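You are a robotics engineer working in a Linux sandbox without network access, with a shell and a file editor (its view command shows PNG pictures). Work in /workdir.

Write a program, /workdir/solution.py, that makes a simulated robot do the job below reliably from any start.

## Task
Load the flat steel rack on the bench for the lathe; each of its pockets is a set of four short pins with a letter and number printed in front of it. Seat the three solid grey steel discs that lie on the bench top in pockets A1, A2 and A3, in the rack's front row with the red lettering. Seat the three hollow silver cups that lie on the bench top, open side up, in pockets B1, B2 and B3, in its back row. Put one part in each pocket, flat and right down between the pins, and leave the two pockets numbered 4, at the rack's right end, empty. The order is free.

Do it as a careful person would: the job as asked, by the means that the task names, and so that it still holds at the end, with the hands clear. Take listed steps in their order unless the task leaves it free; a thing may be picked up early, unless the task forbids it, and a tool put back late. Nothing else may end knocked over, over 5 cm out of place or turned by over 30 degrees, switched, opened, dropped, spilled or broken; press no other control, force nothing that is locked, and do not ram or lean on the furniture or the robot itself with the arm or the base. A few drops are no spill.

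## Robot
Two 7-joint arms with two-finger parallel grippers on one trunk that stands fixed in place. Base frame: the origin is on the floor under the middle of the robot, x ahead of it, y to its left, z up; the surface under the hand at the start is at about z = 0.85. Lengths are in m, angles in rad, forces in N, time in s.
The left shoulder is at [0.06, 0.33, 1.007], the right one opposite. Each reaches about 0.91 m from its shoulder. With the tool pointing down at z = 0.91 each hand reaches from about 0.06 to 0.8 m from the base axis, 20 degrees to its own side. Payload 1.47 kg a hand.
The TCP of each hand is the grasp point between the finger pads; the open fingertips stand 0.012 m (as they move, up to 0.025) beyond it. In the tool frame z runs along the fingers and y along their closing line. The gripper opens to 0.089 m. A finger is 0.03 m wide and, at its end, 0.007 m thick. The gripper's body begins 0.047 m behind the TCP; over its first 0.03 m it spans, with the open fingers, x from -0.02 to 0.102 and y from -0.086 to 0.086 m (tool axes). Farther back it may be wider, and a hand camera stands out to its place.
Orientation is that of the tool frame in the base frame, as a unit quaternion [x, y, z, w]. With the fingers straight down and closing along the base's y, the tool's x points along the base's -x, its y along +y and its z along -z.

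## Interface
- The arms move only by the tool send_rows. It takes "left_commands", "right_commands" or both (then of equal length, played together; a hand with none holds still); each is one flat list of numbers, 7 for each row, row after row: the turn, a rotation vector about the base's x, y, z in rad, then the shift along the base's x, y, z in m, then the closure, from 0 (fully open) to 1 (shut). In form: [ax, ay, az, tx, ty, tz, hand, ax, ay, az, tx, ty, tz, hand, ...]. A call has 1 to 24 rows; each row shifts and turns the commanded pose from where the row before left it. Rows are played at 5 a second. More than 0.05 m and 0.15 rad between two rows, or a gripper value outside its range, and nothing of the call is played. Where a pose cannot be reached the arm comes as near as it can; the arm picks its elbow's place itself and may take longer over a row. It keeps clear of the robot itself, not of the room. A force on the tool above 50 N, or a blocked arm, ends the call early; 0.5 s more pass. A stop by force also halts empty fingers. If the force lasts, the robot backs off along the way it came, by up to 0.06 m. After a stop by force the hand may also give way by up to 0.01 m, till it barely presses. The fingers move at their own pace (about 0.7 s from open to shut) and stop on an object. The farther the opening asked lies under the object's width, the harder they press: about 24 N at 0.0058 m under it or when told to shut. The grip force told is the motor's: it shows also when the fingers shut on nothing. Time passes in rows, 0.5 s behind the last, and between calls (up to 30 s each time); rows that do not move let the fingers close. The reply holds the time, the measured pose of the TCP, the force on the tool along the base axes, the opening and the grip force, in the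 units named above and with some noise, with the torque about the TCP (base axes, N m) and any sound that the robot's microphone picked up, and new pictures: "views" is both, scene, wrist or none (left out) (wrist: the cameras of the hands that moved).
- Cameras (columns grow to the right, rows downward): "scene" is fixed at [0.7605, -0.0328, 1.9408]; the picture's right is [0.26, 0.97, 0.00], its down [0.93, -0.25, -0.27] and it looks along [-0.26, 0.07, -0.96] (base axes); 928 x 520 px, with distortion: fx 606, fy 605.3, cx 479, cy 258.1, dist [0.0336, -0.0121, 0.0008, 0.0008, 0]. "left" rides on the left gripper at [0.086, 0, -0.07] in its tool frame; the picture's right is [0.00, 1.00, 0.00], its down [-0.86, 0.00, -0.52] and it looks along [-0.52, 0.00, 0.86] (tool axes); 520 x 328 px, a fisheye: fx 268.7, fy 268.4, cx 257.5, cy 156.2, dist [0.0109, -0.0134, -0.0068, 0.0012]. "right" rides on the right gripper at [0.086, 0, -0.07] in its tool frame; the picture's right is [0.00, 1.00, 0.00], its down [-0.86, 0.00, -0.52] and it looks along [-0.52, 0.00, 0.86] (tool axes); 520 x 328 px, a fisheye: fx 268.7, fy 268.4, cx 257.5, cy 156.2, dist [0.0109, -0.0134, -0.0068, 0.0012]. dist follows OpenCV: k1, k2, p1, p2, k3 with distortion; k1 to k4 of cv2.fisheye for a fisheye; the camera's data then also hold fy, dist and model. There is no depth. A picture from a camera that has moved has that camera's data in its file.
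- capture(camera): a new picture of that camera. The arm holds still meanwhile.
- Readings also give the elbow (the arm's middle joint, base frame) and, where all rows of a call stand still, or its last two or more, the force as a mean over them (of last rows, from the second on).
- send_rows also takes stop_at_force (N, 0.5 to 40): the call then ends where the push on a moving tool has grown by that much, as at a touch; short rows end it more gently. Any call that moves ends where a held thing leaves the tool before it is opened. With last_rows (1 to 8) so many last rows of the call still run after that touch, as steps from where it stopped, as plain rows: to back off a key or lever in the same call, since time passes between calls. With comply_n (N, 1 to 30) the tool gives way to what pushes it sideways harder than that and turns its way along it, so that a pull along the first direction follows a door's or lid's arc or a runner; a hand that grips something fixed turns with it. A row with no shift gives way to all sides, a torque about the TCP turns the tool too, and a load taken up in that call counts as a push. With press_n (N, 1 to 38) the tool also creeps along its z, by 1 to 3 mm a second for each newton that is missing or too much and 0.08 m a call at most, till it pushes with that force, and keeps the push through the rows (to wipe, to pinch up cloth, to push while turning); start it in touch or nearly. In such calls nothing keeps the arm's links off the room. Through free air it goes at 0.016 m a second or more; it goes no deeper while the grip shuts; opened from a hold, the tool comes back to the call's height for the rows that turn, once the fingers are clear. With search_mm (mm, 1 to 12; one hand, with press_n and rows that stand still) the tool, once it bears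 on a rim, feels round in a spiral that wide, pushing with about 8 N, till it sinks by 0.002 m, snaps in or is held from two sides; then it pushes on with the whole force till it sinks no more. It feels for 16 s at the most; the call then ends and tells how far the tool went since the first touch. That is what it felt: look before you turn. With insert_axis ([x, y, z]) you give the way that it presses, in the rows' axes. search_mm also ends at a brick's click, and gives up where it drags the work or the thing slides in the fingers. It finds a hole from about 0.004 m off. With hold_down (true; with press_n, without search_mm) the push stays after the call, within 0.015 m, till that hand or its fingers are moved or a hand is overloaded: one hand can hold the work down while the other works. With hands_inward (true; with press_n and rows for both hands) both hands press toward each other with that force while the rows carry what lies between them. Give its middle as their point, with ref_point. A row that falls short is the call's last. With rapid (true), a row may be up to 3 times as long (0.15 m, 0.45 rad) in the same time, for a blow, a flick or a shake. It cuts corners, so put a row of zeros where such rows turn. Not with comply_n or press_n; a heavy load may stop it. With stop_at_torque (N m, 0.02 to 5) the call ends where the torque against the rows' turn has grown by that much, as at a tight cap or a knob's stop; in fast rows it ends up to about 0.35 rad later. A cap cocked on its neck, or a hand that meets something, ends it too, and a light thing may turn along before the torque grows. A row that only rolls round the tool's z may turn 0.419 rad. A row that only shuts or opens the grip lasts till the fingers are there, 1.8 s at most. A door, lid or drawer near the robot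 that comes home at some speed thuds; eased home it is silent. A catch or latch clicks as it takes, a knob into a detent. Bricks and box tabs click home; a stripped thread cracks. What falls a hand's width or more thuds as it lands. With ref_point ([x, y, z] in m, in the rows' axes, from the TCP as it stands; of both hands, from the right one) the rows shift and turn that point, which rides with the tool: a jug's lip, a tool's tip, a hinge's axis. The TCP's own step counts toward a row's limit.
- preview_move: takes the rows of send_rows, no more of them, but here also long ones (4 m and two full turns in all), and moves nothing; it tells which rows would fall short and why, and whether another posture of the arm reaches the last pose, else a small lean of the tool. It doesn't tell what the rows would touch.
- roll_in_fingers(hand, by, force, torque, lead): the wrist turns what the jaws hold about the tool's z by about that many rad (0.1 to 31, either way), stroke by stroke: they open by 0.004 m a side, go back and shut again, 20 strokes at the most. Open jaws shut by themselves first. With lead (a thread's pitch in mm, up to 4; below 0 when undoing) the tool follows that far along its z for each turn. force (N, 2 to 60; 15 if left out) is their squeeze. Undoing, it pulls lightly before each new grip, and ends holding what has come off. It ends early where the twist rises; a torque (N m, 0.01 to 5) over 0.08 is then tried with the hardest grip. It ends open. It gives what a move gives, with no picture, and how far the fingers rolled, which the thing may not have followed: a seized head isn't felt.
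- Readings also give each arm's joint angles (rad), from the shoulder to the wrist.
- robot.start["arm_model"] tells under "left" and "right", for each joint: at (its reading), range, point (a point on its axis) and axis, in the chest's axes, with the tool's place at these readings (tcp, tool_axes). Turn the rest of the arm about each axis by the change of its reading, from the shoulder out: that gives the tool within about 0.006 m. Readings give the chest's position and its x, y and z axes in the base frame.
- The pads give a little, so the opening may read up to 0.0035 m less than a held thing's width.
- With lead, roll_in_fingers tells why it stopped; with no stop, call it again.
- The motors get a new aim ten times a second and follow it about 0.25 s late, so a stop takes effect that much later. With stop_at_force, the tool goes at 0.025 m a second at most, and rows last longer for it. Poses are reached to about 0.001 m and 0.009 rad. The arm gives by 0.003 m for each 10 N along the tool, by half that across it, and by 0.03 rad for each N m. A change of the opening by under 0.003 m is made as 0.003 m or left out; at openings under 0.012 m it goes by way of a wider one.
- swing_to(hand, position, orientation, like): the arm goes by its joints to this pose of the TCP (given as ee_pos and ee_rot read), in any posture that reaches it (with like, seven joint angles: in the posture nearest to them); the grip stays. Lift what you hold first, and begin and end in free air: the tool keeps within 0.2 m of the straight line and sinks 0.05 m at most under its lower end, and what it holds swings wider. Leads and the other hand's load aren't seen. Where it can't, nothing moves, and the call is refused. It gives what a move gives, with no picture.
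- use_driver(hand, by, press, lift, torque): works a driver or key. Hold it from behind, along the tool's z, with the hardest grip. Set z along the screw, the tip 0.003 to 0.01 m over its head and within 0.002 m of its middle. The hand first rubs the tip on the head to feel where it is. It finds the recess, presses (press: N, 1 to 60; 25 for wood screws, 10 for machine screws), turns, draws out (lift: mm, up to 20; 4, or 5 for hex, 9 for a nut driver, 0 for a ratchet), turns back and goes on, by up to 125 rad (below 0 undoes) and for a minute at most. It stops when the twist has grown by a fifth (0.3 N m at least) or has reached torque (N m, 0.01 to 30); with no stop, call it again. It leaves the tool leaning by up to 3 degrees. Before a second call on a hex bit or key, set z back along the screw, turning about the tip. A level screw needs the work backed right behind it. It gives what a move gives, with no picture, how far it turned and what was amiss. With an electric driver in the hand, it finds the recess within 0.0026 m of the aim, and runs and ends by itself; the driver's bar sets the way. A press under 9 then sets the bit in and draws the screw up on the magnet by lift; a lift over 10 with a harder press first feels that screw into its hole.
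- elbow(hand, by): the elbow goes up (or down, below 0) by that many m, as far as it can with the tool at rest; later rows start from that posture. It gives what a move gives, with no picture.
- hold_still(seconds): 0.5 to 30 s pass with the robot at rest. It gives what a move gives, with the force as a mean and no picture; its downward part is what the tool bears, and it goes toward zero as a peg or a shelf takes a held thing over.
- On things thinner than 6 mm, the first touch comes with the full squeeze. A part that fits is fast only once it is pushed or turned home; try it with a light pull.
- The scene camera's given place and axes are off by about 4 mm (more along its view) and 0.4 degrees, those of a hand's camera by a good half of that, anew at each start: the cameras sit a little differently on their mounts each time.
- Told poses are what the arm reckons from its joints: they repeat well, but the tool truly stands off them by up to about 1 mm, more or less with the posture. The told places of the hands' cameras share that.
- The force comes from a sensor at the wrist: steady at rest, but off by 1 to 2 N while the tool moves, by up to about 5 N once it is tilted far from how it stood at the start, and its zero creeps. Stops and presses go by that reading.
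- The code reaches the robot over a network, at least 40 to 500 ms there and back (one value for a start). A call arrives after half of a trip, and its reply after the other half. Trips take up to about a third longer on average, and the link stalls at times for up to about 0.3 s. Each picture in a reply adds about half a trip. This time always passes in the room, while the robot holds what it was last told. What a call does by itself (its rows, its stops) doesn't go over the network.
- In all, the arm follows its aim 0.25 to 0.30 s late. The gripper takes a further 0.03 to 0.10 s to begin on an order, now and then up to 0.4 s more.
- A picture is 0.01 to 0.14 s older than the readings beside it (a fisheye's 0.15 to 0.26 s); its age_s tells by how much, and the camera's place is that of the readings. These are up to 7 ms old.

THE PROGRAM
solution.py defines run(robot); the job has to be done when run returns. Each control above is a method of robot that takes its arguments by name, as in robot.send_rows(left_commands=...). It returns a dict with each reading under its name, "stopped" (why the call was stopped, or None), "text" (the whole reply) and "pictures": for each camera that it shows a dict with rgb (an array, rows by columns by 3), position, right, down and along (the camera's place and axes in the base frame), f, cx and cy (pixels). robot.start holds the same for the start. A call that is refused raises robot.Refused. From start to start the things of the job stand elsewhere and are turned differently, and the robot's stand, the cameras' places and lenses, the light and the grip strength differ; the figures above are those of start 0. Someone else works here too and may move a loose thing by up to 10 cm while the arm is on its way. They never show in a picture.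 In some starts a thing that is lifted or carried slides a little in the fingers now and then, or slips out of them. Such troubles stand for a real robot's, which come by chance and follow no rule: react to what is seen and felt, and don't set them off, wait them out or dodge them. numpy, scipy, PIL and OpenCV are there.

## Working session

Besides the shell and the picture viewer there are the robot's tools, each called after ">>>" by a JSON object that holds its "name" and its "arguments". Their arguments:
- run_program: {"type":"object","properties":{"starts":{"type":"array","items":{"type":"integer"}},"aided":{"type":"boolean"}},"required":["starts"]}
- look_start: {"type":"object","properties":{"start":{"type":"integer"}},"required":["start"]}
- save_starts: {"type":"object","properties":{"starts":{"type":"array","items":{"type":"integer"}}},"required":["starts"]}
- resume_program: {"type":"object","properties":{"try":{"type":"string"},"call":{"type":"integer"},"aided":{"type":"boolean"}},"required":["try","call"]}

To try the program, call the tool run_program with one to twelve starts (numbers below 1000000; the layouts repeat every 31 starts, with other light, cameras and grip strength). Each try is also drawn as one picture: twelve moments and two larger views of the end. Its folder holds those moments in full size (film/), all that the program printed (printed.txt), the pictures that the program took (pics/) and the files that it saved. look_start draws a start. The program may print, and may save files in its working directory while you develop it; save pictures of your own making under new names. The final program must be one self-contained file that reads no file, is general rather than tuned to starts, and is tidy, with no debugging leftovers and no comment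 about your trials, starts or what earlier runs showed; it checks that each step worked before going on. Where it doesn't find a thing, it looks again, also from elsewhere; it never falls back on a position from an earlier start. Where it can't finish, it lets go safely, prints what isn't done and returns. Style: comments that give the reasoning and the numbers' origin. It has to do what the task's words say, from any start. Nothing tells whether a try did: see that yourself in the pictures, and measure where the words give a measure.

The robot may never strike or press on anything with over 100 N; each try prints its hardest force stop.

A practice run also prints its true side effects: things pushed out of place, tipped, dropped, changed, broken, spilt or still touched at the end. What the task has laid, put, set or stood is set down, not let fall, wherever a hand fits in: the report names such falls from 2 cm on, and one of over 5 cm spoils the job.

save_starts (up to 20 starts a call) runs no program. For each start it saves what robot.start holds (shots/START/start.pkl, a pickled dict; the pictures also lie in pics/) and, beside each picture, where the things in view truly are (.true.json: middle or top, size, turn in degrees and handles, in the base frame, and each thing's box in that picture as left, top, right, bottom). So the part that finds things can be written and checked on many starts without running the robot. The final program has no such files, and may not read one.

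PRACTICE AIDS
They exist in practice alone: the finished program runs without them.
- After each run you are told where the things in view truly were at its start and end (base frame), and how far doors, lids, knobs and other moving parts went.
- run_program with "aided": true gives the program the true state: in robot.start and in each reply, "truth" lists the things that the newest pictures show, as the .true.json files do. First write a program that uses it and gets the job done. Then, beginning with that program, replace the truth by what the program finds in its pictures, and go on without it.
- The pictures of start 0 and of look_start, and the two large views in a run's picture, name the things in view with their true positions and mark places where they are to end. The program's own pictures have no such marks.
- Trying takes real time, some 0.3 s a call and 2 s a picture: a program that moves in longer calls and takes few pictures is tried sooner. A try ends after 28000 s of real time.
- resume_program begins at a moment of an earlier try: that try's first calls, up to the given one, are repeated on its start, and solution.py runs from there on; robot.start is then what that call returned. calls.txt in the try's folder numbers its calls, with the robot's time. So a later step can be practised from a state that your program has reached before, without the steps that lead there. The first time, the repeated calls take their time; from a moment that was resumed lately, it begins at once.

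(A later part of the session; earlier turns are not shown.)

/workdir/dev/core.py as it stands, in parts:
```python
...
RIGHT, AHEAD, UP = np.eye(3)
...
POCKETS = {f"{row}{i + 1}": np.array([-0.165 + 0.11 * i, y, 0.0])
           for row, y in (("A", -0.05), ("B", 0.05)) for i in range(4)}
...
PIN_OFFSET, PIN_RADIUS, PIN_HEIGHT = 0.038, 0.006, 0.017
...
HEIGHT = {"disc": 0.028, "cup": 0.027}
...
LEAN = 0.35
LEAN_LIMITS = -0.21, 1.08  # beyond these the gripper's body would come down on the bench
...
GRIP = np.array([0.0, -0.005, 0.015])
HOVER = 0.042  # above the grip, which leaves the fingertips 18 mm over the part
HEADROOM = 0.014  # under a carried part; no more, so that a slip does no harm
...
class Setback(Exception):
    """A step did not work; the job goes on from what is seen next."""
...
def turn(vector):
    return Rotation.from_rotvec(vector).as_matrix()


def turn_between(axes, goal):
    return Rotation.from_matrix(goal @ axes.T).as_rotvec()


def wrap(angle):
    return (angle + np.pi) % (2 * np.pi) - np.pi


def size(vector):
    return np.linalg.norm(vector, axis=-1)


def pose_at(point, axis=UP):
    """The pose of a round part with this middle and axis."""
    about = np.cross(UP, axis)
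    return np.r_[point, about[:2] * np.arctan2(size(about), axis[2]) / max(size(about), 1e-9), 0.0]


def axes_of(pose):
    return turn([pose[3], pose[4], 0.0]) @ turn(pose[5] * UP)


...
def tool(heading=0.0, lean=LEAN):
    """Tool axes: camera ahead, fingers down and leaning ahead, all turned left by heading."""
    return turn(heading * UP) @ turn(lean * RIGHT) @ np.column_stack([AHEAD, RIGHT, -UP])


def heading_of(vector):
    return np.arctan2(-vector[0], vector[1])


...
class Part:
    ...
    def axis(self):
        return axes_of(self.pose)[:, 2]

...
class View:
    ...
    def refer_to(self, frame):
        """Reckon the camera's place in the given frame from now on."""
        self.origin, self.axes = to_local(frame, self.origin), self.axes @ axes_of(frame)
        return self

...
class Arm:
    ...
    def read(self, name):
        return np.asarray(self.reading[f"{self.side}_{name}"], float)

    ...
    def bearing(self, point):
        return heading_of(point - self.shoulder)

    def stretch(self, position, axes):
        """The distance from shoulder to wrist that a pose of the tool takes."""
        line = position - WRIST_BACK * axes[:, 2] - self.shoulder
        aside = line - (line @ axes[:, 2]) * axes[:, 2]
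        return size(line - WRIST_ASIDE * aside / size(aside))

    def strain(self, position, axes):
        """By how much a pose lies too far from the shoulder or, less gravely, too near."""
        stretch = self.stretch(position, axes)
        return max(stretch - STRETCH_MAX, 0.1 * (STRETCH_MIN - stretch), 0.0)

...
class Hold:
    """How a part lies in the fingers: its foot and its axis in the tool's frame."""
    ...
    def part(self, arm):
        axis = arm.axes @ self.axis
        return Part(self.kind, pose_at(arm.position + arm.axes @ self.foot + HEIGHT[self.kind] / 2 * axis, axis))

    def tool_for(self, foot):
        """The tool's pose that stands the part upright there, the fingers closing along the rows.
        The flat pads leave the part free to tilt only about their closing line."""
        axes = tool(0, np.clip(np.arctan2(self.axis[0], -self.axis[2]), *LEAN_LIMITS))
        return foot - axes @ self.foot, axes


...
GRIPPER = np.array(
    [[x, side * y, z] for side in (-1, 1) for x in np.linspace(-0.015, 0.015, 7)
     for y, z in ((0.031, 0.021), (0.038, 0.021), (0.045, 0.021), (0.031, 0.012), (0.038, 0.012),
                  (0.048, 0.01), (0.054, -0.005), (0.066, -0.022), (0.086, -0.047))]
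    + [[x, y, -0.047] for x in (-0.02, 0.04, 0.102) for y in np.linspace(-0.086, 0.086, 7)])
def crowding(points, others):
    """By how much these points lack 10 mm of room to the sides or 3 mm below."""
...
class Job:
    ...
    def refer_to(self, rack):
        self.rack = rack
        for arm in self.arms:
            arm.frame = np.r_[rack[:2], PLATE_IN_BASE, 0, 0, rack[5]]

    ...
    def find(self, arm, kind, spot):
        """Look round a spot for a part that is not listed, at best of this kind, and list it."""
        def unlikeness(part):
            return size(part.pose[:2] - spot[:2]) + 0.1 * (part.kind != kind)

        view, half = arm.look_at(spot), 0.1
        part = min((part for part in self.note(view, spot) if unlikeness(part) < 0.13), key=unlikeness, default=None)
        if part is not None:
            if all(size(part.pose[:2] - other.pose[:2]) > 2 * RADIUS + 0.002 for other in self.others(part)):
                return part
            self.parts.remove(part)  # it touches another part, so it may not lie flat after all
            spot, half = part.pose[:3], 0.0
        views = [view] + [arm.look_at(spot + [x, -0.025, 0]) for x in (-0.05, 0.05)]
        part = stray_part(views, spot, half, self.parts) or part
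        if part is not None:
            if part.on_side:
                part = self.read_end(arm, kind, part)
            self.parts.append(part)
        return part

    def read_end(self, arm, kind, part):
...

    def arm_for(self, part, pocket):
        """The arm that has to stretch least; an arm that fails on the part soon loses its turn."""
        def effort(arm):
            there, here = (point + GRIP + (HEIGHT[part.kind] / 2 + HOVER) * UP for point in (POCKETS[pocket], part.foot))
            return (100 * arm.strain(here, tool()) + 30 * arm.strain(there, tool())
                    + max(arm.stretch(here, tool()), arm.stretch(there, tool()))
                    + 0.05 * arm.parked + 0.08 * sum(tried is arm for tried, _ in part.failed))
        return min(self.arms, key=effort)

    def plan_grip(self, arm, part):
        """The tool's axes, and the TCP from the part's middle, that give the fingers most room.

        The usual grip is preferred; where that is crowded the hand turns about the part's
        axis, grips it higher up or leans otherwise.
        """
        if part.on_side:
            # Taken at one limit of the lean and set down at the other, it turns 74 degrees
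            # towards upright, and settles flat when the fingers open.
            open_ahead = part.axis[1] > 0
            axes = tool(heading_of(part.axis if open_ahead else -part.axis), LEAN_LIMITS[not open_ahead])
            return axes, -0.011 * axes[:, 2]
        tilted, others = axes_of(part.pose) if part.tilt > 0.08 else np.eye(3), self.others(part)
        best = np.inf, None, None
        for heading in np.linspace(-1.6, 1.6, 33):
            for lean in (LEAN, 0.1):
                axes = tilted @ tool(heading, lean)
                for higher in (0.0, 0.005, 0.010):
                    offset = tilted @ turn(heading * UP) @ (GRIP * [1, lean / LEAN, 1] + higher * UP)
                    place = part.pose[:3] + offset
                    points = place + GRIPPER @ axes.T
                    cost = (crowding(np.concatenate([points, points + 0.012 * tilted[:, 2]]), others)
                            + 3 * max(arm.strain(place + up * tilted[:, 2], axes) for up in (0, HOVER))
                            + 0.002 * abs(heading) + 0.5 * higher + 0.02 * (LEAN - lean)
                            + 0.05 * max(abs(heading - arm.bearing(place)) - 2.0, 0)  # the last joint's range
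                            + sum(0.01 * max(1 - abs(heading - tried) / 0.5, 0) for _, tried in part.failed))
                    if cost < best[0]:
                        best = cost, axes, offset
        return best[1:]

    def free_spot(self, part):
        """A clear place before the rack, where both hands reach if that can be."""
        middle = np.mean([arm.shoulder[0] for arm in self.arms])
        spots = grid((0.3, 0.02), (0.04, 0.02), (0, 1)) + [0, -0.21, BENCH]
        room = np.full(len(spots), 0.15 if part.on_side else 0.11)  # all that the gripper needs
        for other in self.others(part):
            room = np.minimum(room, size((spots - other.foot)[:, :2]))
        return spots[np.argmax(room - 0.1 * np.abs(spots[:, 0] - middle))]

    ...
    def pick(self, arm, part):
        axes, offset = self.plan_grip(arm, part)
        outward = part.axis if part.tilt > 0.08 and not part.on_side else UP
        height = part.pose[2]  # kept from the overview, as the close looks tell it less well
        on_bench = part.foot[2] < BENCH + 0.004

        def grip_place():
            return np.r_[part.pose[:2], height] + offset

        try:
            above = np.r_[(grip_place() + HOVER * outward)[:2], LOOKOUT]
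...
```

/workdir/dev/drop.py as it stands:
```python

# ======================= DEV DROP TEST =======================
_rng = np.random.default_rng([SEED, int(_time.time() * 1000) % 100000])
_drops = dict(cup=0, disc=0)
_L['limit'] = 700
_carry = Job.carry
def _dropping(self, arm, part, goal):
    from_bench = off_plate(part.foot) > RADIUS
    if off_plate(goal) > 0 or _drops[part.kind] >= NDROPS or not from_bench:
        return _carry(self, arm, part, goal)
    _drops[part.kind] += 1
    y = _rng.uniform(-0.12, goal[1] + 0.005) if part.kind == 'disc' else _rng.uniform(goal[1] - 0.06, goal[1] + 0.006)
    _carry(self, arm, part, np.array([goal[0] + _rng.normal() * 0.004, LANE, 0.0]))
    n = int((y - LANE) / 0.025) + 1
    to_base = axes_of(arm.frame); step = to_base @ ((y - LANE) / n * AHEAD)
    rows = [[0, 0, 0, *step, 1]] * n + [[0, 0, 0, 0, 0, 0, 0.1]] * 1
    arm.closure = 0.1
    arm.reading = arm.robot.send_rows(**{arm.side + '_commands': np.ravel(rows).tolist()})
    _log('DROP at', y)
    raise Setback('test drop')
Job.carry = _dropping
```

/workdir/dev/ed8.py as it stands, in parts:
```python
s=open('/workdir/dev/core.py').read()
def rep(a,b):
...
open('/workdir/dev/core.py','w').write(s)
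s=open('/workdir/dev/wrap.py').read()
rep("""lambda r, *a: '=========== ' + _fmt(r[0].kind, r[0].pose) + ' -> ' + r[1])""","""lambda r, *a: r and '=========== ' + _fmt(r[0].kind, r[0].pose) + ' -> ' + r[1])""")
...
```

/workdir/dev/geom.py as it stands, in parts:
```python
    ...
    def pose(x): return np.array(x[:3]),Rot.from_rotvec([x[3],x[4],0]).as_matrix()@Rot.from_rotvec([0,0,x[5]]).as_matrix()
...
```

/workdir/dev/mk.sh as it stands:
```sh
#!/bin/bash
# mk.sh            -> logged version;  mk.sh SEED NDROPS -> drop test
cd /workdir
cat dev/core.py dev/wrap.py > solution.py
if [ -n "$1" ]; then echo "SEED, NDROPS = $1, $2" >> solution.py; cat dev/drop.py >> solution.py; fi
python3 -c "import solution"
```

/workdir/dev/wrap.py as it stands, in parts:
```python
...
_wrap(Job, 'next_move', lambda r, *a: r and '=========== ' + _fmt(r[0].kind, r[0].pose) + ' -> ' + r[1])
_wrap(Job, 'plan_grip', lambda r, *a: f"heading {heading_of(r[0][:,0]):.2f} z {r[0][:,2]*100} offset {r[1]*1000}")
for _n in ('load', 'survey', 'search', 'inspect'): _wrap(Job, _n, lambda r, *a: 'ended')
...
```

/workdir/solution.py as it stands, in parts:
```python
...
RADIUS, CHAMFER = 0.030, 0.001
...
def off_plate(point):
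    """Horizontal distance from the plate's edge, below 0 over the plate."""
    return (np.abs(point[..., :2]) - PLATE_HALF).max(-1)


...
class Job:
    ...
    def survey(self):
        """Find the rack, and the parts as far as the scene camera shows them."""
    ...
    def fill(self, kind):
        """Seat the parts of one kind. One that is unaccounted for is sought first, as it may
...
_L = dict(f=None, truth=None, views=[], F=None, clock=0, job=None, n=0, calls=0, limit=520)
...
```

```bash
cd /workdir; cat > dev/ed9.py <<'E'
s=open('/workdir/dev/core.py').read()
def rep(a,b):
    global s
    assert s.count(a)==1,(s.count(a),a)
    s=s.replace(a,b)
def between(a,b,new):
    global s
    assert s.count(a)==1,(s.count(a),a)
    i=s.index(a); j=s.index(b,i)
    s=s[:i]+new+s[j:]
between("    def arm_for(self, part, pocket):","    def free_spot(", '''    def arm_for(self, part, pocket):
        """The arm that has to stretch least. One that fails on the part soon loses its turn."""
        def effort(arm):
            there, here = (point + GRIP + (HEIGHT[part.kind] / 2 + HOVER) * UP for point in (POCKETS[pocket], part.foot))
            return (30 * (self.plan_grip(arm, part)[0] + arm.strain(there, tool()))
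                    + max(arm.stretch(here, tool()), arm.stretch(there, tool()))
                    + 0.05 * arm.parked + 0.08 * sum(tried is arm for tried, _ in part.failed))
        return min(self.arms, key=effort)

    def plan_grip(self, arm, part):
        """The grip that gives the fingers most room: its cost, the tool's axes and the TCP from
        the part's middle.

        The usual grip is preferred; where that is crowded or out of reach, the hand turns
        about the part's axis, grips it higher up or leans otherwise.
        """
        if part.on_side:
            # Taken at one limit of the lean and set down at the other, it turns 74 degrees
            # towards upright, and settles flat when the fingers open.
            open_ahead = part.axis[1] > 0
            axes = tool(heading_of(part.axis if open_ahead else -part.axis), LEAN_LIMITS[not open_ahead])
            return 3 * arm.strain(part.pose[:3] + HOVER * UP, axes), axes, -0.011 * axes[:, 2]
        tilted, others, grips = axes_of(part.pose) if part.tilt > 0.08 else np.eye(3), self.others(part), []
        for heading, lean, higher in product(np.linspace(-1.6, 1.6, 33), (0.1, LEAN, 0.6, 0.85), (0, 0.005, 0.01)):
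            axes = tilted @ tool(heading, lean)
            offset = tilted @ turn(heading * UP) @ (GRIP * [1, lean / LEAN, 1] + higher * UP)
            place = part.pose[:3] + offset
            points = place + GRIPPER @ axes.T
            cost = (crowding(np.concatenate([points, points + 0.012 * tilted[:, 2]]), others)
                    + 3 * max(arm.strain(place + up * tilted[:, 2], axes) for up in (0, HOVER))
                    + 0.002 * abs(heading) + 0.5 * higher + 0.08 * (lean - LEAN) ** 2
                    + 0.05 * max(abs(heading - arm.bearing(place)) - 2.0, 0)  # the last joint's range
                    + sum(0.01 * max(1 - abs(heading - tried) / 0.5, 0) for _, tried in part.failed))
            grips.append((cost, axes, offset))
        return min(grips, key=lambda grip: grip[0])

''')
rep("""        axes, offset = self.plan_grip(arm, part)
""","""        _, axes, offset = self.plan_grip(arm, part)
""")
rep("""            if part.on_side:
                raise Setback(f"the {part.kind} lay on its side and has to be laid flat first")
            if arm.strain(*self.hold.tool_for(POCKETS[pocket] + (PIN_HEIGHT + HEADROOM) * UP)) > 0.004:
                raise Setback(f"{pocket} is out of reach with this hand and grip")
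""","""            # Fingers that lean 0.3 rad more or less than usual would not fit between the pins.
            position, axes = self.hold.tool_for(POCKETS[pocket] + (PIN_HEIGHT + HEADROOM) * UP)
            if arm.strain(position, axes) > 0.004 or size(turn_between(axes, tool())) > 0.3:
                raise Setback(f"the {part.kind} has to be laid down and taken anew to go into {pocket}")
""")
rep("""     for y, z in ((0.031, 0.021), (0.038, 0.021), (0.045, 0.021), (0.031, 0.012), (0.038, 0.012),
                  (0.048, 0.01), (0.054, -0.005), (0.066, -0.022), (0.086, -0.047))]""",
"""     for y, z in ((0.031, 0.021), (0.038, 0.021), (0.045, 0.021), (0.031, 0.012), (0.038, 0.012), (0.031, 0.002),
                  (0.048, 0.01), (0.054, -0.005), (0.066, -0.022), (0.086, -0.047))]""")
open('/workdir/dev/core.py','w').write(s)
s=open('/workdir/dev/wrap.py').read()
rep("""lambda r, *a: f"heading {heading_of(r[0][:,0]):.2f} z {r[0][:,2]*100} offset {r[1]*1000}")""","""lambda r, j, arm, p: f"{arm.side} cost {r[0]*1000:.1f} heading {heading_of(r[1][:,0]):.2f} z {r[1][:,2]*100} offset {r[2]*1000}")""")
open('/workdir/dev/wrap.py','w').write(s)
E
python3 dev/ed9.py; cd dev; export OMP_NUM_THREADS=1 OPENBLAS_NUM_THREADS=1; cat > t_plan.py <<'E'
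from core import *
import time
np.set_printoptions(precision=2,suppress=True)
class R:
    start={'chest position':[0,0,1.007],'arm_model':dict(left=dict(point=[[0.06,0.33,0]]),right=dict(point=[[0.06,-0.33,0]]))}
job=Job(R); job.refer_to(np.array([0.665,-0.15,0.862,0,0,-np.pi/2]))
def show(p,pocket):
    t=time.process_time(); arm=job.arm_for(p,pocket); c,axes,off=job.plan_grip(arm,p)
    h=Hold(p,p.pose[:3]+off,axes); pos,ax=h.tool_for(POCKETS[pocket]+(PIN_HEIGHT+HEADROOM)*UP)
    print(p.pose,arm.side,f'cost {c*1000:.1f} head {heading_of(axes[:,0]):.2f} z',axes[:,2],'off',off*1000,f'stretch {arm.stretch(p.pose[:3]+off+HOVER*p.axis,axes):.3f} lean {np.arcsin(ax[1,2]):.2f} strain there {arm.strain(pos,ax):.3f} {time.process_time()-t:.1f}s')
for x in (-0.3,-0.14,0.02,0.3): show(Part('cup',pose_at([x,-0.165,0.0015])),'B2')
for pk in ('A1','A3','B1','B4'): show(Part('cup',pose_at(POCKETS[pk]+0.0135*UP)),'B2')
for x in (-0.166,-0.055,0.055):
  for y in (0,0.06):
    for t in ((-0.45,0),(0.45,0),(0,0.45),(0,-0.45)):
        show(Part('cup',np.array([x,y,0.025,*t,0])),'B1')
E
python3 t_plan.py
```

```text
[-0.3  -0.17  0.    0.    0.    0.  ] right cost 0.0 head -0.00 z [ 0.    0.34 -0.94] off [ 0. -5. 15.] stretch 0.536 lean 0.35 strain there 0.000 1.2s
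[-0.14 -0.17  0.    0.    0.    0.  ] right cost 0.0 head -0.00 z [ 0.    0.34 -0.94] off [ 0. -5. 15.] stretch 0.420 lean 0.35 strain there 0.000 1.0s
[ 0.02 -0.17  0.    0.    0.    0.  ] right cost 0.0 head -0.00 z [ 0.    0.34 -0.94] off [ 0. -5. 15.] stretch 0.336 lean 0.35 strain there 0.000 1.0s
[ 0.3  -0.17  0.    0.    0.    0.  ] right cost 0.0 head -0.00 z [ 0.    0.34 -0.94] off [ 0. -5. 15.] stretch 0.322 lean 0.35 strain there 0.000 1.1s
[-0.17 -0.05  0.01  0.    0.    0.  ] right cost 5.6 head -0.00 z [ 0.    0.34 -0.94] off [ 0. -5. 15.] stretch 0.524 lean 0.35 strain there 0.000 1.1s
[ 0.05 -0.05  0.01  0.    0.    0.  ] right cost 5.6 head -0.00 z [ 0.    0.34 -0.94] off [ 0. -5. 15.] stretch 0.431 lean 0.35 strain there 0.000 1.0s
[-0.17  0.05  0.01  0.    0.    0.  ] right cost 5.6 head -0.00 z [ 0.    0.34 -0.94] off [ 0. -5. 15.] stretch 0.605 lean 0.35 strain there 0.000 1.0s
[0.17 0.05 0.01 0.   0.   0.  ] right cost 5.6 head -0.00 z [ 0.    0.34 -0.94] off [ 0. -5. 15.] stretch 0.511 lean 0.35 strain there 0.000 1.1s
[-0.17  0.    0.03 -0.45  0.    0.  ] left cost 9.6 head -0.08 z [ 0.06  0.15 -0.99] off [-0.86  1.02 21.72] stretch 0.609 lean 0.60 strain there 0.000 1.1s
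[-0.17  0.    0.03  0.45  0.    0.  ] left cost 6.2 head -0.00 z [ 0.    0.72 -0.7 ] off [  0.   -11.03  11.33] stretch 0.449 lean 0.35 strain there 0.000 1.0s
[-0.17  0.    0.03  0.    0.45  0.  ] right cost 6.4 head 1.61 z [-0.72 -0.01 -0.7 ] off [11.02  0.15 11.33] stretch 0.556 lean 0.35 strain there 0.000 1.1s
[-0.17  0.    0.03  0.   -0.45  0.  ] left cost 6.4 head -1.61 z [ 0.72 -0.01 -0.7 ] off [-11.02   0.15  11.33] stretch 0.549 lean 0.35 strain there 0.000 1.1s
[-0.17  0.06  0.03 -0.45  0.    0.  ] left cost 22.5 head -0.00 z [ 0.    0.39 -0.92] off [ 0.   -2.23 23.29] stretch 0.609 lean 0.85 strain there 0.000 1.1s
[-0.17  0.06  0.03  0.45  0.    0.  ] left cost 3.1 head -0.13 z [ 0.03  0.72 -0.7 ] off [ -0.5  -13.18  15.84] stretch 0.494 lean 0.35 strain there 0.000 1.4s
[-0.17  0.06  0.03  0.    0.45  0.  ] right cost 5.9 head 1.48 z [-0.72  0.02 -0.7 ] off [11.02 -0.35 11.34] stretch 0.605 lean 0.35 strain there 0.000 1.9s
[-0.17  0.06  0.03  0.   -0.45  0.  ] left cost 6.6 head -1.48 z [ 0.72  0.02 -0.7 ] off [-11.02  -0.35  11.34] stretch 0.599 lean 0.35 strain there 0.000 1.6s
[-0.06  0.    0.03 -0.45  0.    0.  ] right cost 9.6 head -0.08 z [ 0.06  0.15 -0.99] off [-0.86  1.02 21.72] stretch 0.590 lean 0.60 strain there 0.000 1.0s
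[-0.06  0.    0.03  0.45  0.    0.  ] right cost 5.9 head -0.00 z [ 0.    0.72 -0.7 ] off [  0.   -11.03  11.33] stretch 0.407 lean 0.35 strain there 0.000 1.0s
[-0.06  0.    0.03  0.    0.45  0.  ] right cost 6.4 head 1.61 z [-0.72 -0.01 -0.7 ] off [11.02  0.15 11.33] stretch 0.541 lean 0.35 strain there 0.000 1.0s
[-0.06  0.    0.03  0.   -0.45  0.  ] right cost 6.8 head 1.60 z [ 0.1  -0.01 -0.99] off [-2.02  0.15 15.68] stretch 0.621 lean 0.35 strain there 0.000 1.0s
[-0.06  0.06  0.03 -0.45  0.    0.  ] right cost 8.5 head -0.00 z [ 0.    0.15 -0.99] off [ 0.    0.98 21.74] stretch 0.637 lean 0.60 strain there 0.000 1.1s
[-0.06  0.06  0.03  0.45  0.    0.  ] right cost 3.3 head -0.00 z [ 0.    0.72 -0.7 ] off [  0.   -13.2   15.83] stretch 0.459 lean 0.35 strain there 0.000 1.0s
[-0.06  0.06  0.03  0.    0.45  0.  ] right cost 6.3 head 1.48 z [-0.72  0.02 -0.7 ] off [11.02 -0.35 11.34] stretch 0.591 lean 0.35 strain there 0.000 1.0s
[-0.06  0.06  0.03  0.   -0.45  0.  ] right cost 8.2 head 0.42 z [ 0.32  0.33 -0.89] off [-7.37 -4.78 18.65] stretch 0.613 lean 0.35 strain there 0.000 1.1s
[ 0.06  0.    0.03 -0.45  0.    0.  ] right cost 5.0 head -0.00 z [ 0.  -0.1 -1. ] off [ 0.    6.37 24.69] stretch 0.622 lean 0.35 strain there 0.000 1.1s
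[0.06 0.   0.03 0.45 0.   0.  ] right cost 5.9 head -0.00 z [ 0.    0.72 -0.7 ] off [  0.   -11.03  11.33] stretch 0.366 lean 0.35 strain there 0.000 1.0s
[0.06 0.   0.03 0.   0.45 0.  ] right cost 6.4 head 1.61 z [-0.72 -0.01 -0.7 ] off [11.02  0.15 11.33] stretch 0.547 lean 0.35 strain there 0.000 1.1s
[ 0.06  0.    0.03  0.   -0.45  0.  ] right cost 6.4 head -1.61 z [ 0.72 -0.01 -0.7 ] off [-11.02   0.15  11.33] stretch 0.633 lean 0.35 strain there 0.000 1.0s
[ 0.06  0.06  0.03 -0.45  0.    0.  ] right cost 8.5 head -0.00 z [ 0.    0.15 -0.99] off [ 0.    0.98 21.74] stretch 0.609 lean 0.60 strain there 0.000 1.2s
[0.06 0.06 0.03 0.45 0.   0.  ] right cost 3.3 head -0.00 z [ 0.    0.72 -0.7 ] off [  0.   -13.2   15.83] stretch 0.422 lean 0.35 strain there 0.000 1.1s
[0.06 0.06 0.03 0.   0.45 0.  ] right cost 6.3 head 1.48 z [-0.72  0.02 -0.7 ] off [11.02 -0.35 11.34] stretch 0.597 lean 0.35 strain there 0.000 1.0s
[ 0.06  0.06  0.03  0.   -0.45  0.  ] right cost 8.2 head 0.42 z [ 0.32  0.33 -0.89] off [-7.37 -4.78 18.65] stretch 0.566 lean 0.35 strain there 0.000 1.0s
```

```bash
cd /workdir; dev/mk.sh; cat >> solution.py <<'E'
_L['limit']=110
_survey=Job.survey
def _s(self):
    _survey(self)
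    self.parts=[p for p in self.parts if off_plate(p.foot)>RADIUS]
    self.parts+=[Part('cup',pose_at(POCKETS['B2']+0.0135*UP)),Part('cup',pose_at(POCKETS['B3']+0.0135*UP)),Part('cup',np.array([-0.166,-0.001,0.025,-0.45,0,0]))]
Job.survey=_s
def _w(self):
    self.survey(); self.fill('cup')
Job.work=_w
E
python3 -c "import solution"
```

```text
(no output)
```

>>> {"name": "resume_program", "arguments": {"try": "011_start12", "call": 178, "aided": true}}

```text
start 12: the program ran to its end; ended at 516 s after 51 calls; force stops 0; side effects: none; picture: runs/013_start12/film.png
truly, at the start (base frame, m): turned bearing cup middle [0.5, 0.15, 0.863], turned -90.0 degrees; rack pocket b1 top [0.715, 0.015, 0.862], turned -90.0 degrees; turned bearing cup middle [0.5, -0.01, 0.863], turned -90.0 degrees; rack pocket b2 top [0.715, -0.095, 0.862], turned -90.0 degrees; turned bearing cup middle [0.5, -0.17, 0.863], turned -90.0 degrees; rack pocket b3 top [0.715, -0.205, 0.862], turned -90.0 degrees; steel billet middle [0.366, 0.173, 0.864], turned 69.0 degrees; rack pocket a1 top [0.615, 0.015, 0.862], turned -90.0 degrees; steel billet middle [0.381, -0.032, 0.864], turned -78.0 degrees; rack pocket a2 top [0.615, -0.095, 0.862], turned -90.0 degrees; steel billet middle [0.534, -0.437, 0.864], turned 24.0 degrees; rack pocket a3 top [0.615, -0.205, 0.862], turned -90.0 degrees; pass tray middle [0.645, 0.455, 0.877], turned -90.0 degrees; gauge plunger middle [0.675, -0.52, 1.06], slid to -0.0 (shut 0.0, open 0.08)
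truly, at the end (base frame, m): turned bearing cup middle [0.715, 0.014, 0.875], turned -93.0 degrees; rack pocket b1 top [0.715, 0.015, 0.862], turned -90.0 degrees; turned bearing cup middle [0.718, -0.095, 0.875], turned -96.0 degrees; rack pocket b2 top [0.715, -0.095, 0.862], turned -90.0 degrees; turned bearing cup middle [0.715, -0.205, 0.875], turned -83.0 degrees; rack pocket b3 top [0.715, -0.205, 0.862], turned -90.0 degrees; steel billet middle [0.366, 0.173, 0.864], turned 69.0 degrees; rack pocket a1 top [0.615, 0.015, 0.862], turned -90.0 degrees; steel billet middle [0.381, -0.032, 0.864], turned -78.0 degrees; rack pocket a2 top [0.615, -0.095, 0.862], turned -90.0 degrees; steel billet middle [0.534, -0.437, 0.864], turned 24.0 degrees; rack pocket a3 top [0.615, -0.205, 0.862], turned -90.0 degrees
truly, parts that move: gauge plunger slides from 0 (shut) to 80 (open) mm: -0 at the start, -0 to -0 on the way, -0 at the end; parts scale tare button slides from 0 (shut) to 2 (open) mm: -0 at the start, -0 to -0 on the way, -0 at the end; left bench drawer slides from 0 (shut) to 380 (open) mm: 0 at the start, 0 to 0 on the way, 0 at the end
Not done: disc in A1, disc in A2, disc in A3
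```

```bash
cd /workdir; dev/mk.sh
```

```text
(no output)
```

>>> {"name": "run_program", "arguments": {"starts": [4,7,8,10,11,13], "aided": false}}

```text
start 4: the program ran to its end; ended at 364 s after 268 calls; force stops 0; side effects: none; picture: runs/014_start4/film.png
truly, at the start (base frame, m): turned bearing cup middle [0.5, 0.15, 0.863], turned -90.0 degrees; rack pocket b1 top [0.715, 0.015, 0.862], turned -90.0 degrees; turned bearing cup middle [0.5, -0.01, 0.863], turned -90.0 degrees; rack pocket b2 top [0.715, -0.095, 0.862], turned -90.0 degrees; turned bearing cup middle [0.5, -0.17, 0.863], turned -90.0 degrees; rack pocket b3 top [0.715, -0.205, 0.862], turned -90.0 degrees; steel billet middle [0.389, -0.06, 0.864], turned 128.0 degrees; rack pocket a1 top [0.615, 0.015, 0.862], turned -90.0 degrees; steel billet middle [0.374, -0.189, 0.864], turned -64.0 degrees; rack pocket a2 top [0.615, -0.095, 0.862], turned -90.0 degrees; steel billet middle [0.533, -0.423, 0.864], turned -45.0 degrees; rack pocket a3 top [0.615, -0.205, 0.862], turned -90.0 degrees; parts scale tare button middle [0.589, 0.155, 0.869], slid to -0.0 (shut 0.0, open 0.002); gauge plunger middle [0.675, -0.52, 1.06], slid to -0.0 (shut 0.0, open 0.08); parts scale middle [0.675, 0.21, 0.859], turned -90.0 degrees; left bench drawer middle [0.482, 0.226, 0.713], slid to 0.0 (shut 0.0, open 0.38)
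truly, at the end (base frame, m): turned bearing cup middle [0.715, 0.015, 0.875], turned -87.0 degrees; rack pocket b1 top [0.715, 0.015, 0.862], turned -90.0 degrees; turned bearing cup middle [0.716, -0.095, 0.875], turned -90.0 degrees; rack pocket b2 top [0.715, -0.095, 0.862], turned -90.0 degrees; turned bearing cup middle [0.716, -0.205, 0.875], turned -48.0 degrees; rack pocket b3 top [0.715, -0.205, 0.862], turned -90.0 degrees; steel billet middle [0.615, 0.016, 0.876], turned 128.0 degrees; rack pocket a1 top [0.615, 0.015, 0.862], turned -90.0 degrees; steel billet middle [0.615, -0.095, 0.876], turned -64.0 degrees; rack pocket a2 top [0.615, -0.095, 0.862], turned -90.0 degrees; steel billet middle [0.615, -0.205, 0.876], turned -47.0 degrees; rack pocket a3 top [0.615, -0.205, 0.862], turned -90.0 degrees
truly, parts that move: parts scale tare button slides from 0 (shut) to 2 (open) mm: -0 at the start, -0 to -0 on the way, -0 at the end; gauge plunger slides from 0 (shut) to 80 (open) mm: -0 at the start, -0 to -0 on the way, -0 at the end; left bench drawer slides from 0 (shut) to 380 (open) mm: 0 at the start, 0 to 0 on the way, 0 at the end; right bench drawer slides from 0 (shut) to 380 (open) mm: 0 at the start, 0 to 0 on the way, 0 at the end; spray bottle trigger turns from 0 (shut) to 20 (open) degrees: -0 at the start, -0 to -0 on the way, -0 at the end; press ram slides from 0 (shut) to 72 (open) mm: -0 at the start, -0 to -0 on the way, -0 at the end
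Trying again: the cup is no longer where it was seen
Trying again: the right hand was stopped in row 4 (right hand): the held thing left the tool; the commanded pose is now the measured one
All six parts are seated.

start 7: the program ran to its end; ended at 526 s after 371 calls; force stops 0; side effects: none; picture: runs/014_start7/film.png
truly, at the start (base frame, m): turned bearing cup middle [0.5, 0.2, 0.863], turned -90.0 degrees; rack pocket b1 top [0.715, 0.065, 0.862], turned -90.0 degrees; turned bearing cup middle [0.5, 0.04, 0.863], turned -90.0 degrees; rack pocket b2 top [0.715, -0.045, 0.862], turned -90.0 degrees; turned bearing cup middle [0.5, -0.12, 0.863], turned -90.0 degrees; rack pocket b3 top [0.715, -0.155, 0.862], turned -90.0 degrees; steel billet middle [0.332, 0.325, 0.864], turned -58.0 degrees; rack pocket a1 top [0.615, 0.065, 0.862], turned -90.0 degrees; steel billet middle [0.308, 0.054, 0.864], turned 2.0 degrees; rack pocket a2 top [0.615, -0.045, 0.862], turned -90.0 degrees; steel billet middle [0.41, -0.061, 0.864], turned -9.0 degrees; rack pocket a3 top [0.615, -0.155, 0.862], turned -90.0 degrees; parts scale tare button middle [0.589, 0.205, 0.869], slid to -0.0 (shut 0.0, open 0.002)
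truly, at the end (base frame, m): turned bearing cup middle [0.716, 0.065, 0.875], turned -90.0 degrees; rack pocket b1 top [0.715, 0.065, 0.862], turned -90.0 degrees; turned bearing cup middle [0.716, -0.045, 0.875], turned -87.0 degrees; rack pocket b2 top [0.715, -0.045, 0.862], turned -90.0 degrees; turned bearing cup middle [0.715, -0.156, 0.875], turned -61.0 degrees; rack pocket b3 top [0.715, -0.155, 0.862], turned -90.0 degrees; steel billet middle [0.616, 0.065, 0.876], turned -81.0 degrees; rack pocket a1 top [0.615, 0.065, 0.862], turned -90.0 degrees; steel billet middle [0.616, -0.045, 0.876], turned 2.0 degrees; rack pocket a2 top [0.615, -0.045, 0.862], turned -90.0 degrees; steel billet middle [0.616, -0.155, 0.876], turned -9.0 degrees; rack pocket a3 top [0.615, -0.155, 0.862], turned -90.0 degrees
truly, parts that move: parts scale tare button slides from 0 (shut) to 2 (open) mm: -0 at the start, -0 to -0 on the way, -0 at the end; left bench drawer slides from 0 (shut) to 380 (open) mm: 0 at the start, 0 to 0 on the way, 0 at the end; gauge plunger slides from 0 (shut) to 80 (open) mm: -0 at the start, -0 to -0 on the way, -0 at the end; right bench drawer slides from 0 (shut) to 380 (open) mm: 0 at the start, 0 to 0 on the way, 0 at the end; press ram slides from 0 (shut) to 72 (open) mm: -0 at the start, -0 to -0 on the way, -0 at the end
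Trying again: the cup is no longer where it was seen
Trying again: the right hand was stopped in row 4 (right hand): the held thing left the tool; the commanded pose is now the measured one
Trying again: the right hand was stopped in row 4 (right hand): the held thing left the tool; the commanded pose is now the measured one
Trying again: the right hand was stopped in row 4 (right hand): the held thing left the tool; the commanded pose is now the measured one
Trying again: the left hand was stopped in row 6 (left hand): the held thing left the tool; the commanded pose is now the measured one
Trying again: the left hand was stopped in row 11 (left hand): the held thing left the tool; the commanded pose is now the measured one
All six parts are seated.

start 8: the program ran to its end; ended at 351 s after 250 calls; force stops 0; side effects: none; picture: runs/014_start8/film.png
truly, at the start (base frame, m): turned bearing cup middle [0.45, 0.1, 0.863], turned -90.0 degrees; rack pocket b1 top [0.665, -0.035, 0.862], turned -90.0 degrees; turned bearing cup middle [0.45, -0.06, 0.863], turned -90.0 degrees; rack pocket b2 top [0.665, -0.145, 0.862], turned -90.0 degrees; turned bearing cup middle [0.45, -0.22, 0.863], turned -90.0 degrees; rack pocket b3 top [0.665, -0.255, 0.862], turned -90.0 degrees; steel billet middle [0.339, 0.024, 0.864], turned 104.0 degrees; rack pocket a1 top [0.565, -0.035, 0.862], turned -90.0 degrees; steel billet middle [0.267, -0.17, 0.864], turned 151.0 degrees; rack pocket a2 top [0.565, -0.145, 0.862], turned -90.0 degrees; steel billet middle [0.452, -0.466, 0.864], turned 73.0 degrees; rack pocket a3 top [0.565, -0.255, 0.862], turned -90.0 degrees; gauge plunger middle [0.625, -0.57, 1.06], slid to -0.0 (shut 0.0, open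 0.08); parts scale tare button middle [0.539, 0.105, 0.869], slid to -0.0 (shut 0.0, open 0.002); parts scale middle [0.625, 0.16, 0.859], turned -90.0 degrees; bore plug gauge middle [0.79, -0.38, 0.907], turned -90.0 degrees
truly, at the end (base frame, m): turned bearing cup middle [0.666, -0.034, 0.875], turned -90.0 degrees; rack pocket b1 top [0.665, -0.035, 0.862], turned -90.0 degrees; turned bearing cup middle [0.666, -0.145, 0.875], turned -90.0 degrees; rack pocket b2 top [0.665, -0.145, 0.862], turned -90.0 degrees; turned bearing cup middle [0.666, -0.255, 0.875], turned -89.0 degrees; rack pocket b3 top [0.665, -0.255, 0.862], turned -90.0 degrees; steel billet middle [0.567, -0.034, 0.876], turned 104.0 degrees; rack pocket a1 top [0.565, -0.035, 0.862], turned -90.0 degrees; steel billet middle [0.566, -0.145, 0.876], turned -174.0 degrees; rack pocket a2 top [0.565, -0.145, 0.862], turned -90.0 degrees; steel billet middle [0.565, -0.254, 0.876], turned 73.0 degrees; rack pocket a3 top [0.565, -0.255, 0.862], turned -90.0 degrees
truly, parts that move: gauge plunger slides from 0 (shut) to 80 (open) mm: -0 at the start, -0 to -0 on the way, -0 at the end; parts scale tare button slides from 0 (shut) to 2 (open) mm: -0 at the start, -0 to -0 on the way, -0 at the end; right bench drawer slides from 0 (shut) to 380 (open) mm: 0 at the start, 0 to 0 on the way, 0 at the end; left bench drawer slides from 0 (shut) to 380 (open) mm: 0 at the start, 0 to 0 on the way, 0 at the end; spray bottle trigger turns from 0 (shut) to 20 (open) degrees: -0 at the start, -0 to -0 on the way, -0 at the end
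All six parts are seated.

start 10: the program ran to its end; ended at 381 s after 241 calls; force stops 0; side effects: none; picture: runs/014_start10/film.png
truly, at the start (base frame, m): turned bearing cup middle [0.5, 0.15, 0.863], turned -90.0 degrees; rack pocket b1 top [0.715, 0.015, 0.862], turned -90.0 degrees; turned bearing cup middle [0.5, -0.01, 0.863], turned -90.0 degrees; rack pocket b2 top [0.715, -0.095, 0.862], turned -90.0 degrees; turned bearing cup middle [0.5, -0.17, 0.863], turned -90.0 degrees; rack pocket b3 top [0.715, -0.205, 0.862], turned -90.0 degrees; steel billet middle [0.47, 0.07, 0.864], turned 167.0 degrees; rack pocket a1 top [0.615, 0.015, 0.862], turned -90.0 degrees; steel billet middle [0.369, -0.158, 0.864], turned -134.0 degrees; rack pocket a2 top [0.615, -0.095, 0.862], turned -90.0 degrees; steel billet middle [0.402, -0.341, 0.864], turned -179.0 degrees; rack pocket a3 top [0.615, -0.205, 0.862], turned -90.0 degrees; parts scale tare button middle [0.589, 0.155, 0.869], slid to -0.0 (shut 0.0, open 0.002); parts scale middle [0.675, 0.21, 0.859], turned -90.0 degrees
truly, at the end (base frame, m): turned bearing cup middle [0.716, 0.015, 0.875], turned -119.0 degrees; rack pocket b1 top [0.715, 0.015, 0.862], turned -90.0 degrees; turned bearing cup middle [0.715, -0.095, 0.875], turned -64.0 degrees; rack pocket b2 top [0.715, -0.095, 0.862], turned -90.0 degrees; turned bearing cup middle [0.716, -0.206, 0.875], turned -90.0 degrees; rack pocket b3 top [0.715, -0.205, 0.862], turned -90.0 degrees; steel billet middle [0.615, 0.015, 0.876], turned 167.0 degrees; rack pocket a1 top [0.615, 0.015, 0.862], turned -90.0 degrees; steel billet middle [0.615, -0.095, 0.876], turned -94.0 degrees; rack pocket a2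 top [0.615, -0.095, 0.862], turned -90.0 degrees; steel billet middle [0.615, -0.205, 0.876], turned 170.0 degrees; rack pocket a3 top [0.615, -0.205, 0.862], turned -90.0 degrees
truly, parts that move: parts scale tare button slides from 0 (shut) to 2 (open) mm: -0 at the start, -0 to -0 on the way, -0 at the end; left bench drawer slides from 0 (shut) to 380 (open) mm: 0 at the start, 0 to 0 on the way, 0 at the end; gauge plunger slides from 0 (shut) to 80 (open) mm: -0 at the start, -0 to -0 on the way, -0 at the end; right bench drawer slides from 0 (shut) to 380 (open) mm: 0 at the start, 0 to 0 on the way, 0 at the end
Trying again: the disc is no longer where it was seen
All six parts are seated.

start 11: the program ran to its end; ended at 453 s after 249 calls; force stops 0; side effects: none; picture: runs/014_start11/film.png
truly, at the start (base frame, m): turned bearing cup middle [0.55, 0.2, 0.863], turned -90.0 degrees; rack pocket b1 top [0.765, 0.065, 0.862], turned -90.0 degrees; turned bearing cup middle [0.55, 0.04, 0.863], turned -90.0 degrees; rack pocket b2 top [0.765, -0.045, 0.862], turned -90.0 degrees; turned bearing cup middle [0.55, -0.12, 0.863], turned -90.0 degrees; rack pocket b3 top [0.765, -0.155, 0.862], turned -90.0 degrees; steel billet middle [0.462, 0.087, 0.864], turned -156.0 degrees; rack pocket a1 top [0.665, 0.065, 0.862], turned -90.0 degrees; steel billet middle [0.362, -0.023, 0.864], turned 7.0 degrees; rack pocket a2 top [0.665, -0.045, 0.862], turned -90.0 degrees; steel billet middle [0.436, -0.108, 0.864], turned 103.0 degrees; rack pocket a3 top [0.665, -0.155, 0.862], turned -90.0 degrees; parts scale tare button middle [0.639, 0.205, 0.869], slid to -0.0 (shut 0.0, open 0.002)
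truly, at the end (base frame, m): turned bearing cup middle [0.766, 0.065, 0.875], turned -89.0 degrees; rack pocket b1 top [0.765, 0.065, 0.862], turned -90.0 degrees; turned bearing cup middle [0.766, -0.044, 0.875], turned -90.0 degrees; rack pocket b2 top [0.765, -0.045, 0.862], turned -90.0 degrees; turned bearing cup middle [0.766, -0.155, 0.875], turned -90.0 degrees; rack pocket b3 top [0.765, -0.155, 0.862], turned -90.0 degrees; steel billet middle [0.665, 0.064, 0.876], turned -157.0 degrees; rack pocket a1 top [0.665, 0.065, 0.862], turned -90.0 degrees; steel billet middle [0.666, -0.044, 0.876], turned 7.0 degrees; rack pocket a2 top [0.665, -0.045, 0.862], turned -90.0 degrees; steel billet middle [0.666, -0.155, 0.876], turned 132.0 degrees; rack pocket a3 top [0.665, -0.155, 0.862], turned -90.0 degrees
truly, parts that move: parts scale tare button slides from 0 (shut) to 2 (open) mm: -0 at the start, -0 to -0 on the way, -0 at the end; gauge plunger slides from 0 (shut) to 80 (open) mm: -0 at the start, -0 to -0 on the way, -0 at the end; right bench drawer slides from 0 (shut) to 380 (open) mm: 0 at the start, 0 to 0 on the way, 0 at the end; spray bottle trigger turns from 0 (shut) to 20 (open) degrees: -0 at the start, -0 to -0 on the way, -0 at the end; left bench drawer slides from 0 (shut) to 380 (open) mm: 0 at the start, 0 to 0 on the way, 0 at the end
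Trying again: the disc is no longer where it was seen
All six parts are seated.

start 13: the program ran to its end; ended at 403 s after 242 calls; force stops 0; side effects: none; picture: runs/014_start13/film.png
truly, at the start (base frame, m): turned bearing cup middle [0.55, 0.2, 0.863], turned -90.0 degrees; rack pocket b1 top [0.765, 0.065, 0.862], turned -90.0 degrees; turned bearing cup middle [0.55, 0.04, 0.863], turned -90.0 degrees; rack pocket b2 top [0.765, -0.045, 0.862], turned -90.0 degrees; turned bearing cup middle [0.55, -0.12, 0.863], turned -90.0 degrees; rack pocket b3 top [0.765, -0.155, 0.862], turned -90.0 degrees; steel billet middle [0.451, 0.321, 0.864], turned -79.0 degrees; rack pocket a1 top [0.665, 0.065, 0.862], turned -90.0 degrees; steel billet middle [0.485, -0.264, 0.864], turned -88.0 degrees; rack pocket a2 top [0.665, -0.045, 0.862], turned -90.0 degrees; steel billet middle [0.511, -0.367, 0.864], turned 143.0 degrees; rack pocket a3 top [0.665, -0.155, 0.862], turned -90.0 degrees; parts scale tare button middle [0.639, 0.205, 0.869], slid to -0.0 (shut 0.0, open 0.002); gauge plunger middle [0.725, -0.47, 1.06], slid to -0.0 (shut 0.0, open 0.08)
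truly, at the end (base frame, m): turned bearing cup middle [0.766, 0.065, 0.875], turned -90.0 degrees; rack pocket b1 top [0.765, 0.065, 0.862], turned -90.0 degrees; turned bearing cup middle [0.765, -0.045, 0.875], turned -90.0 degrees; rack pocket b2 top [0.765, -0.045, 0.862], turned -90.0 degrees; turned bearing cup middle [0.765, -0.155, 0.875], turned -90.0 degrees; rack pocket b3 top [0.765, -0.155, 0.862], turned -90.0 degrees; steel billet middle [0.666, 0.065, 0.876], turned -79.0 degrees; rack pocket a1 top [0.665, 0.065, 0.862], turned -90.0 degrees; steel billet middle [0.665, -0.045, 0.876], turned -88.0 degrees; rack pocket a2 top [0.665, -0.045, 0.862], turned -90.0 degrees; steel billet middle [0.665, -0.155, 0.876], turned 143.0 degrees; rack pocket a3 top [0.665, -0.155, 0.862], turned -90.0 degrees
truly, parts that move: parts scale tare button slides from 0 (shut) to 2 (open) mm: -0 at the start, -0 to -0 on the way, -0 at the end; gauge plunger slides from 0 (shut) to 80 (open) mm: -0 at the start, -0 to -0 on the way, -0 at the end; left bench drawer slides from 0 (shut) to 380 (open) mm: 0 at the start, 0 to 0 on the way, 0 at the end; right bench drawer slides from 0 (shut) to 380 (open) mm: 0 at the start, 0 to 0 on the way, 0 at the end; press ram slides from 0 (shut) to 72 (open) mm: -0 at the start, -0 to -0 on the way, -0 at the end
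All six parts are seated.
```

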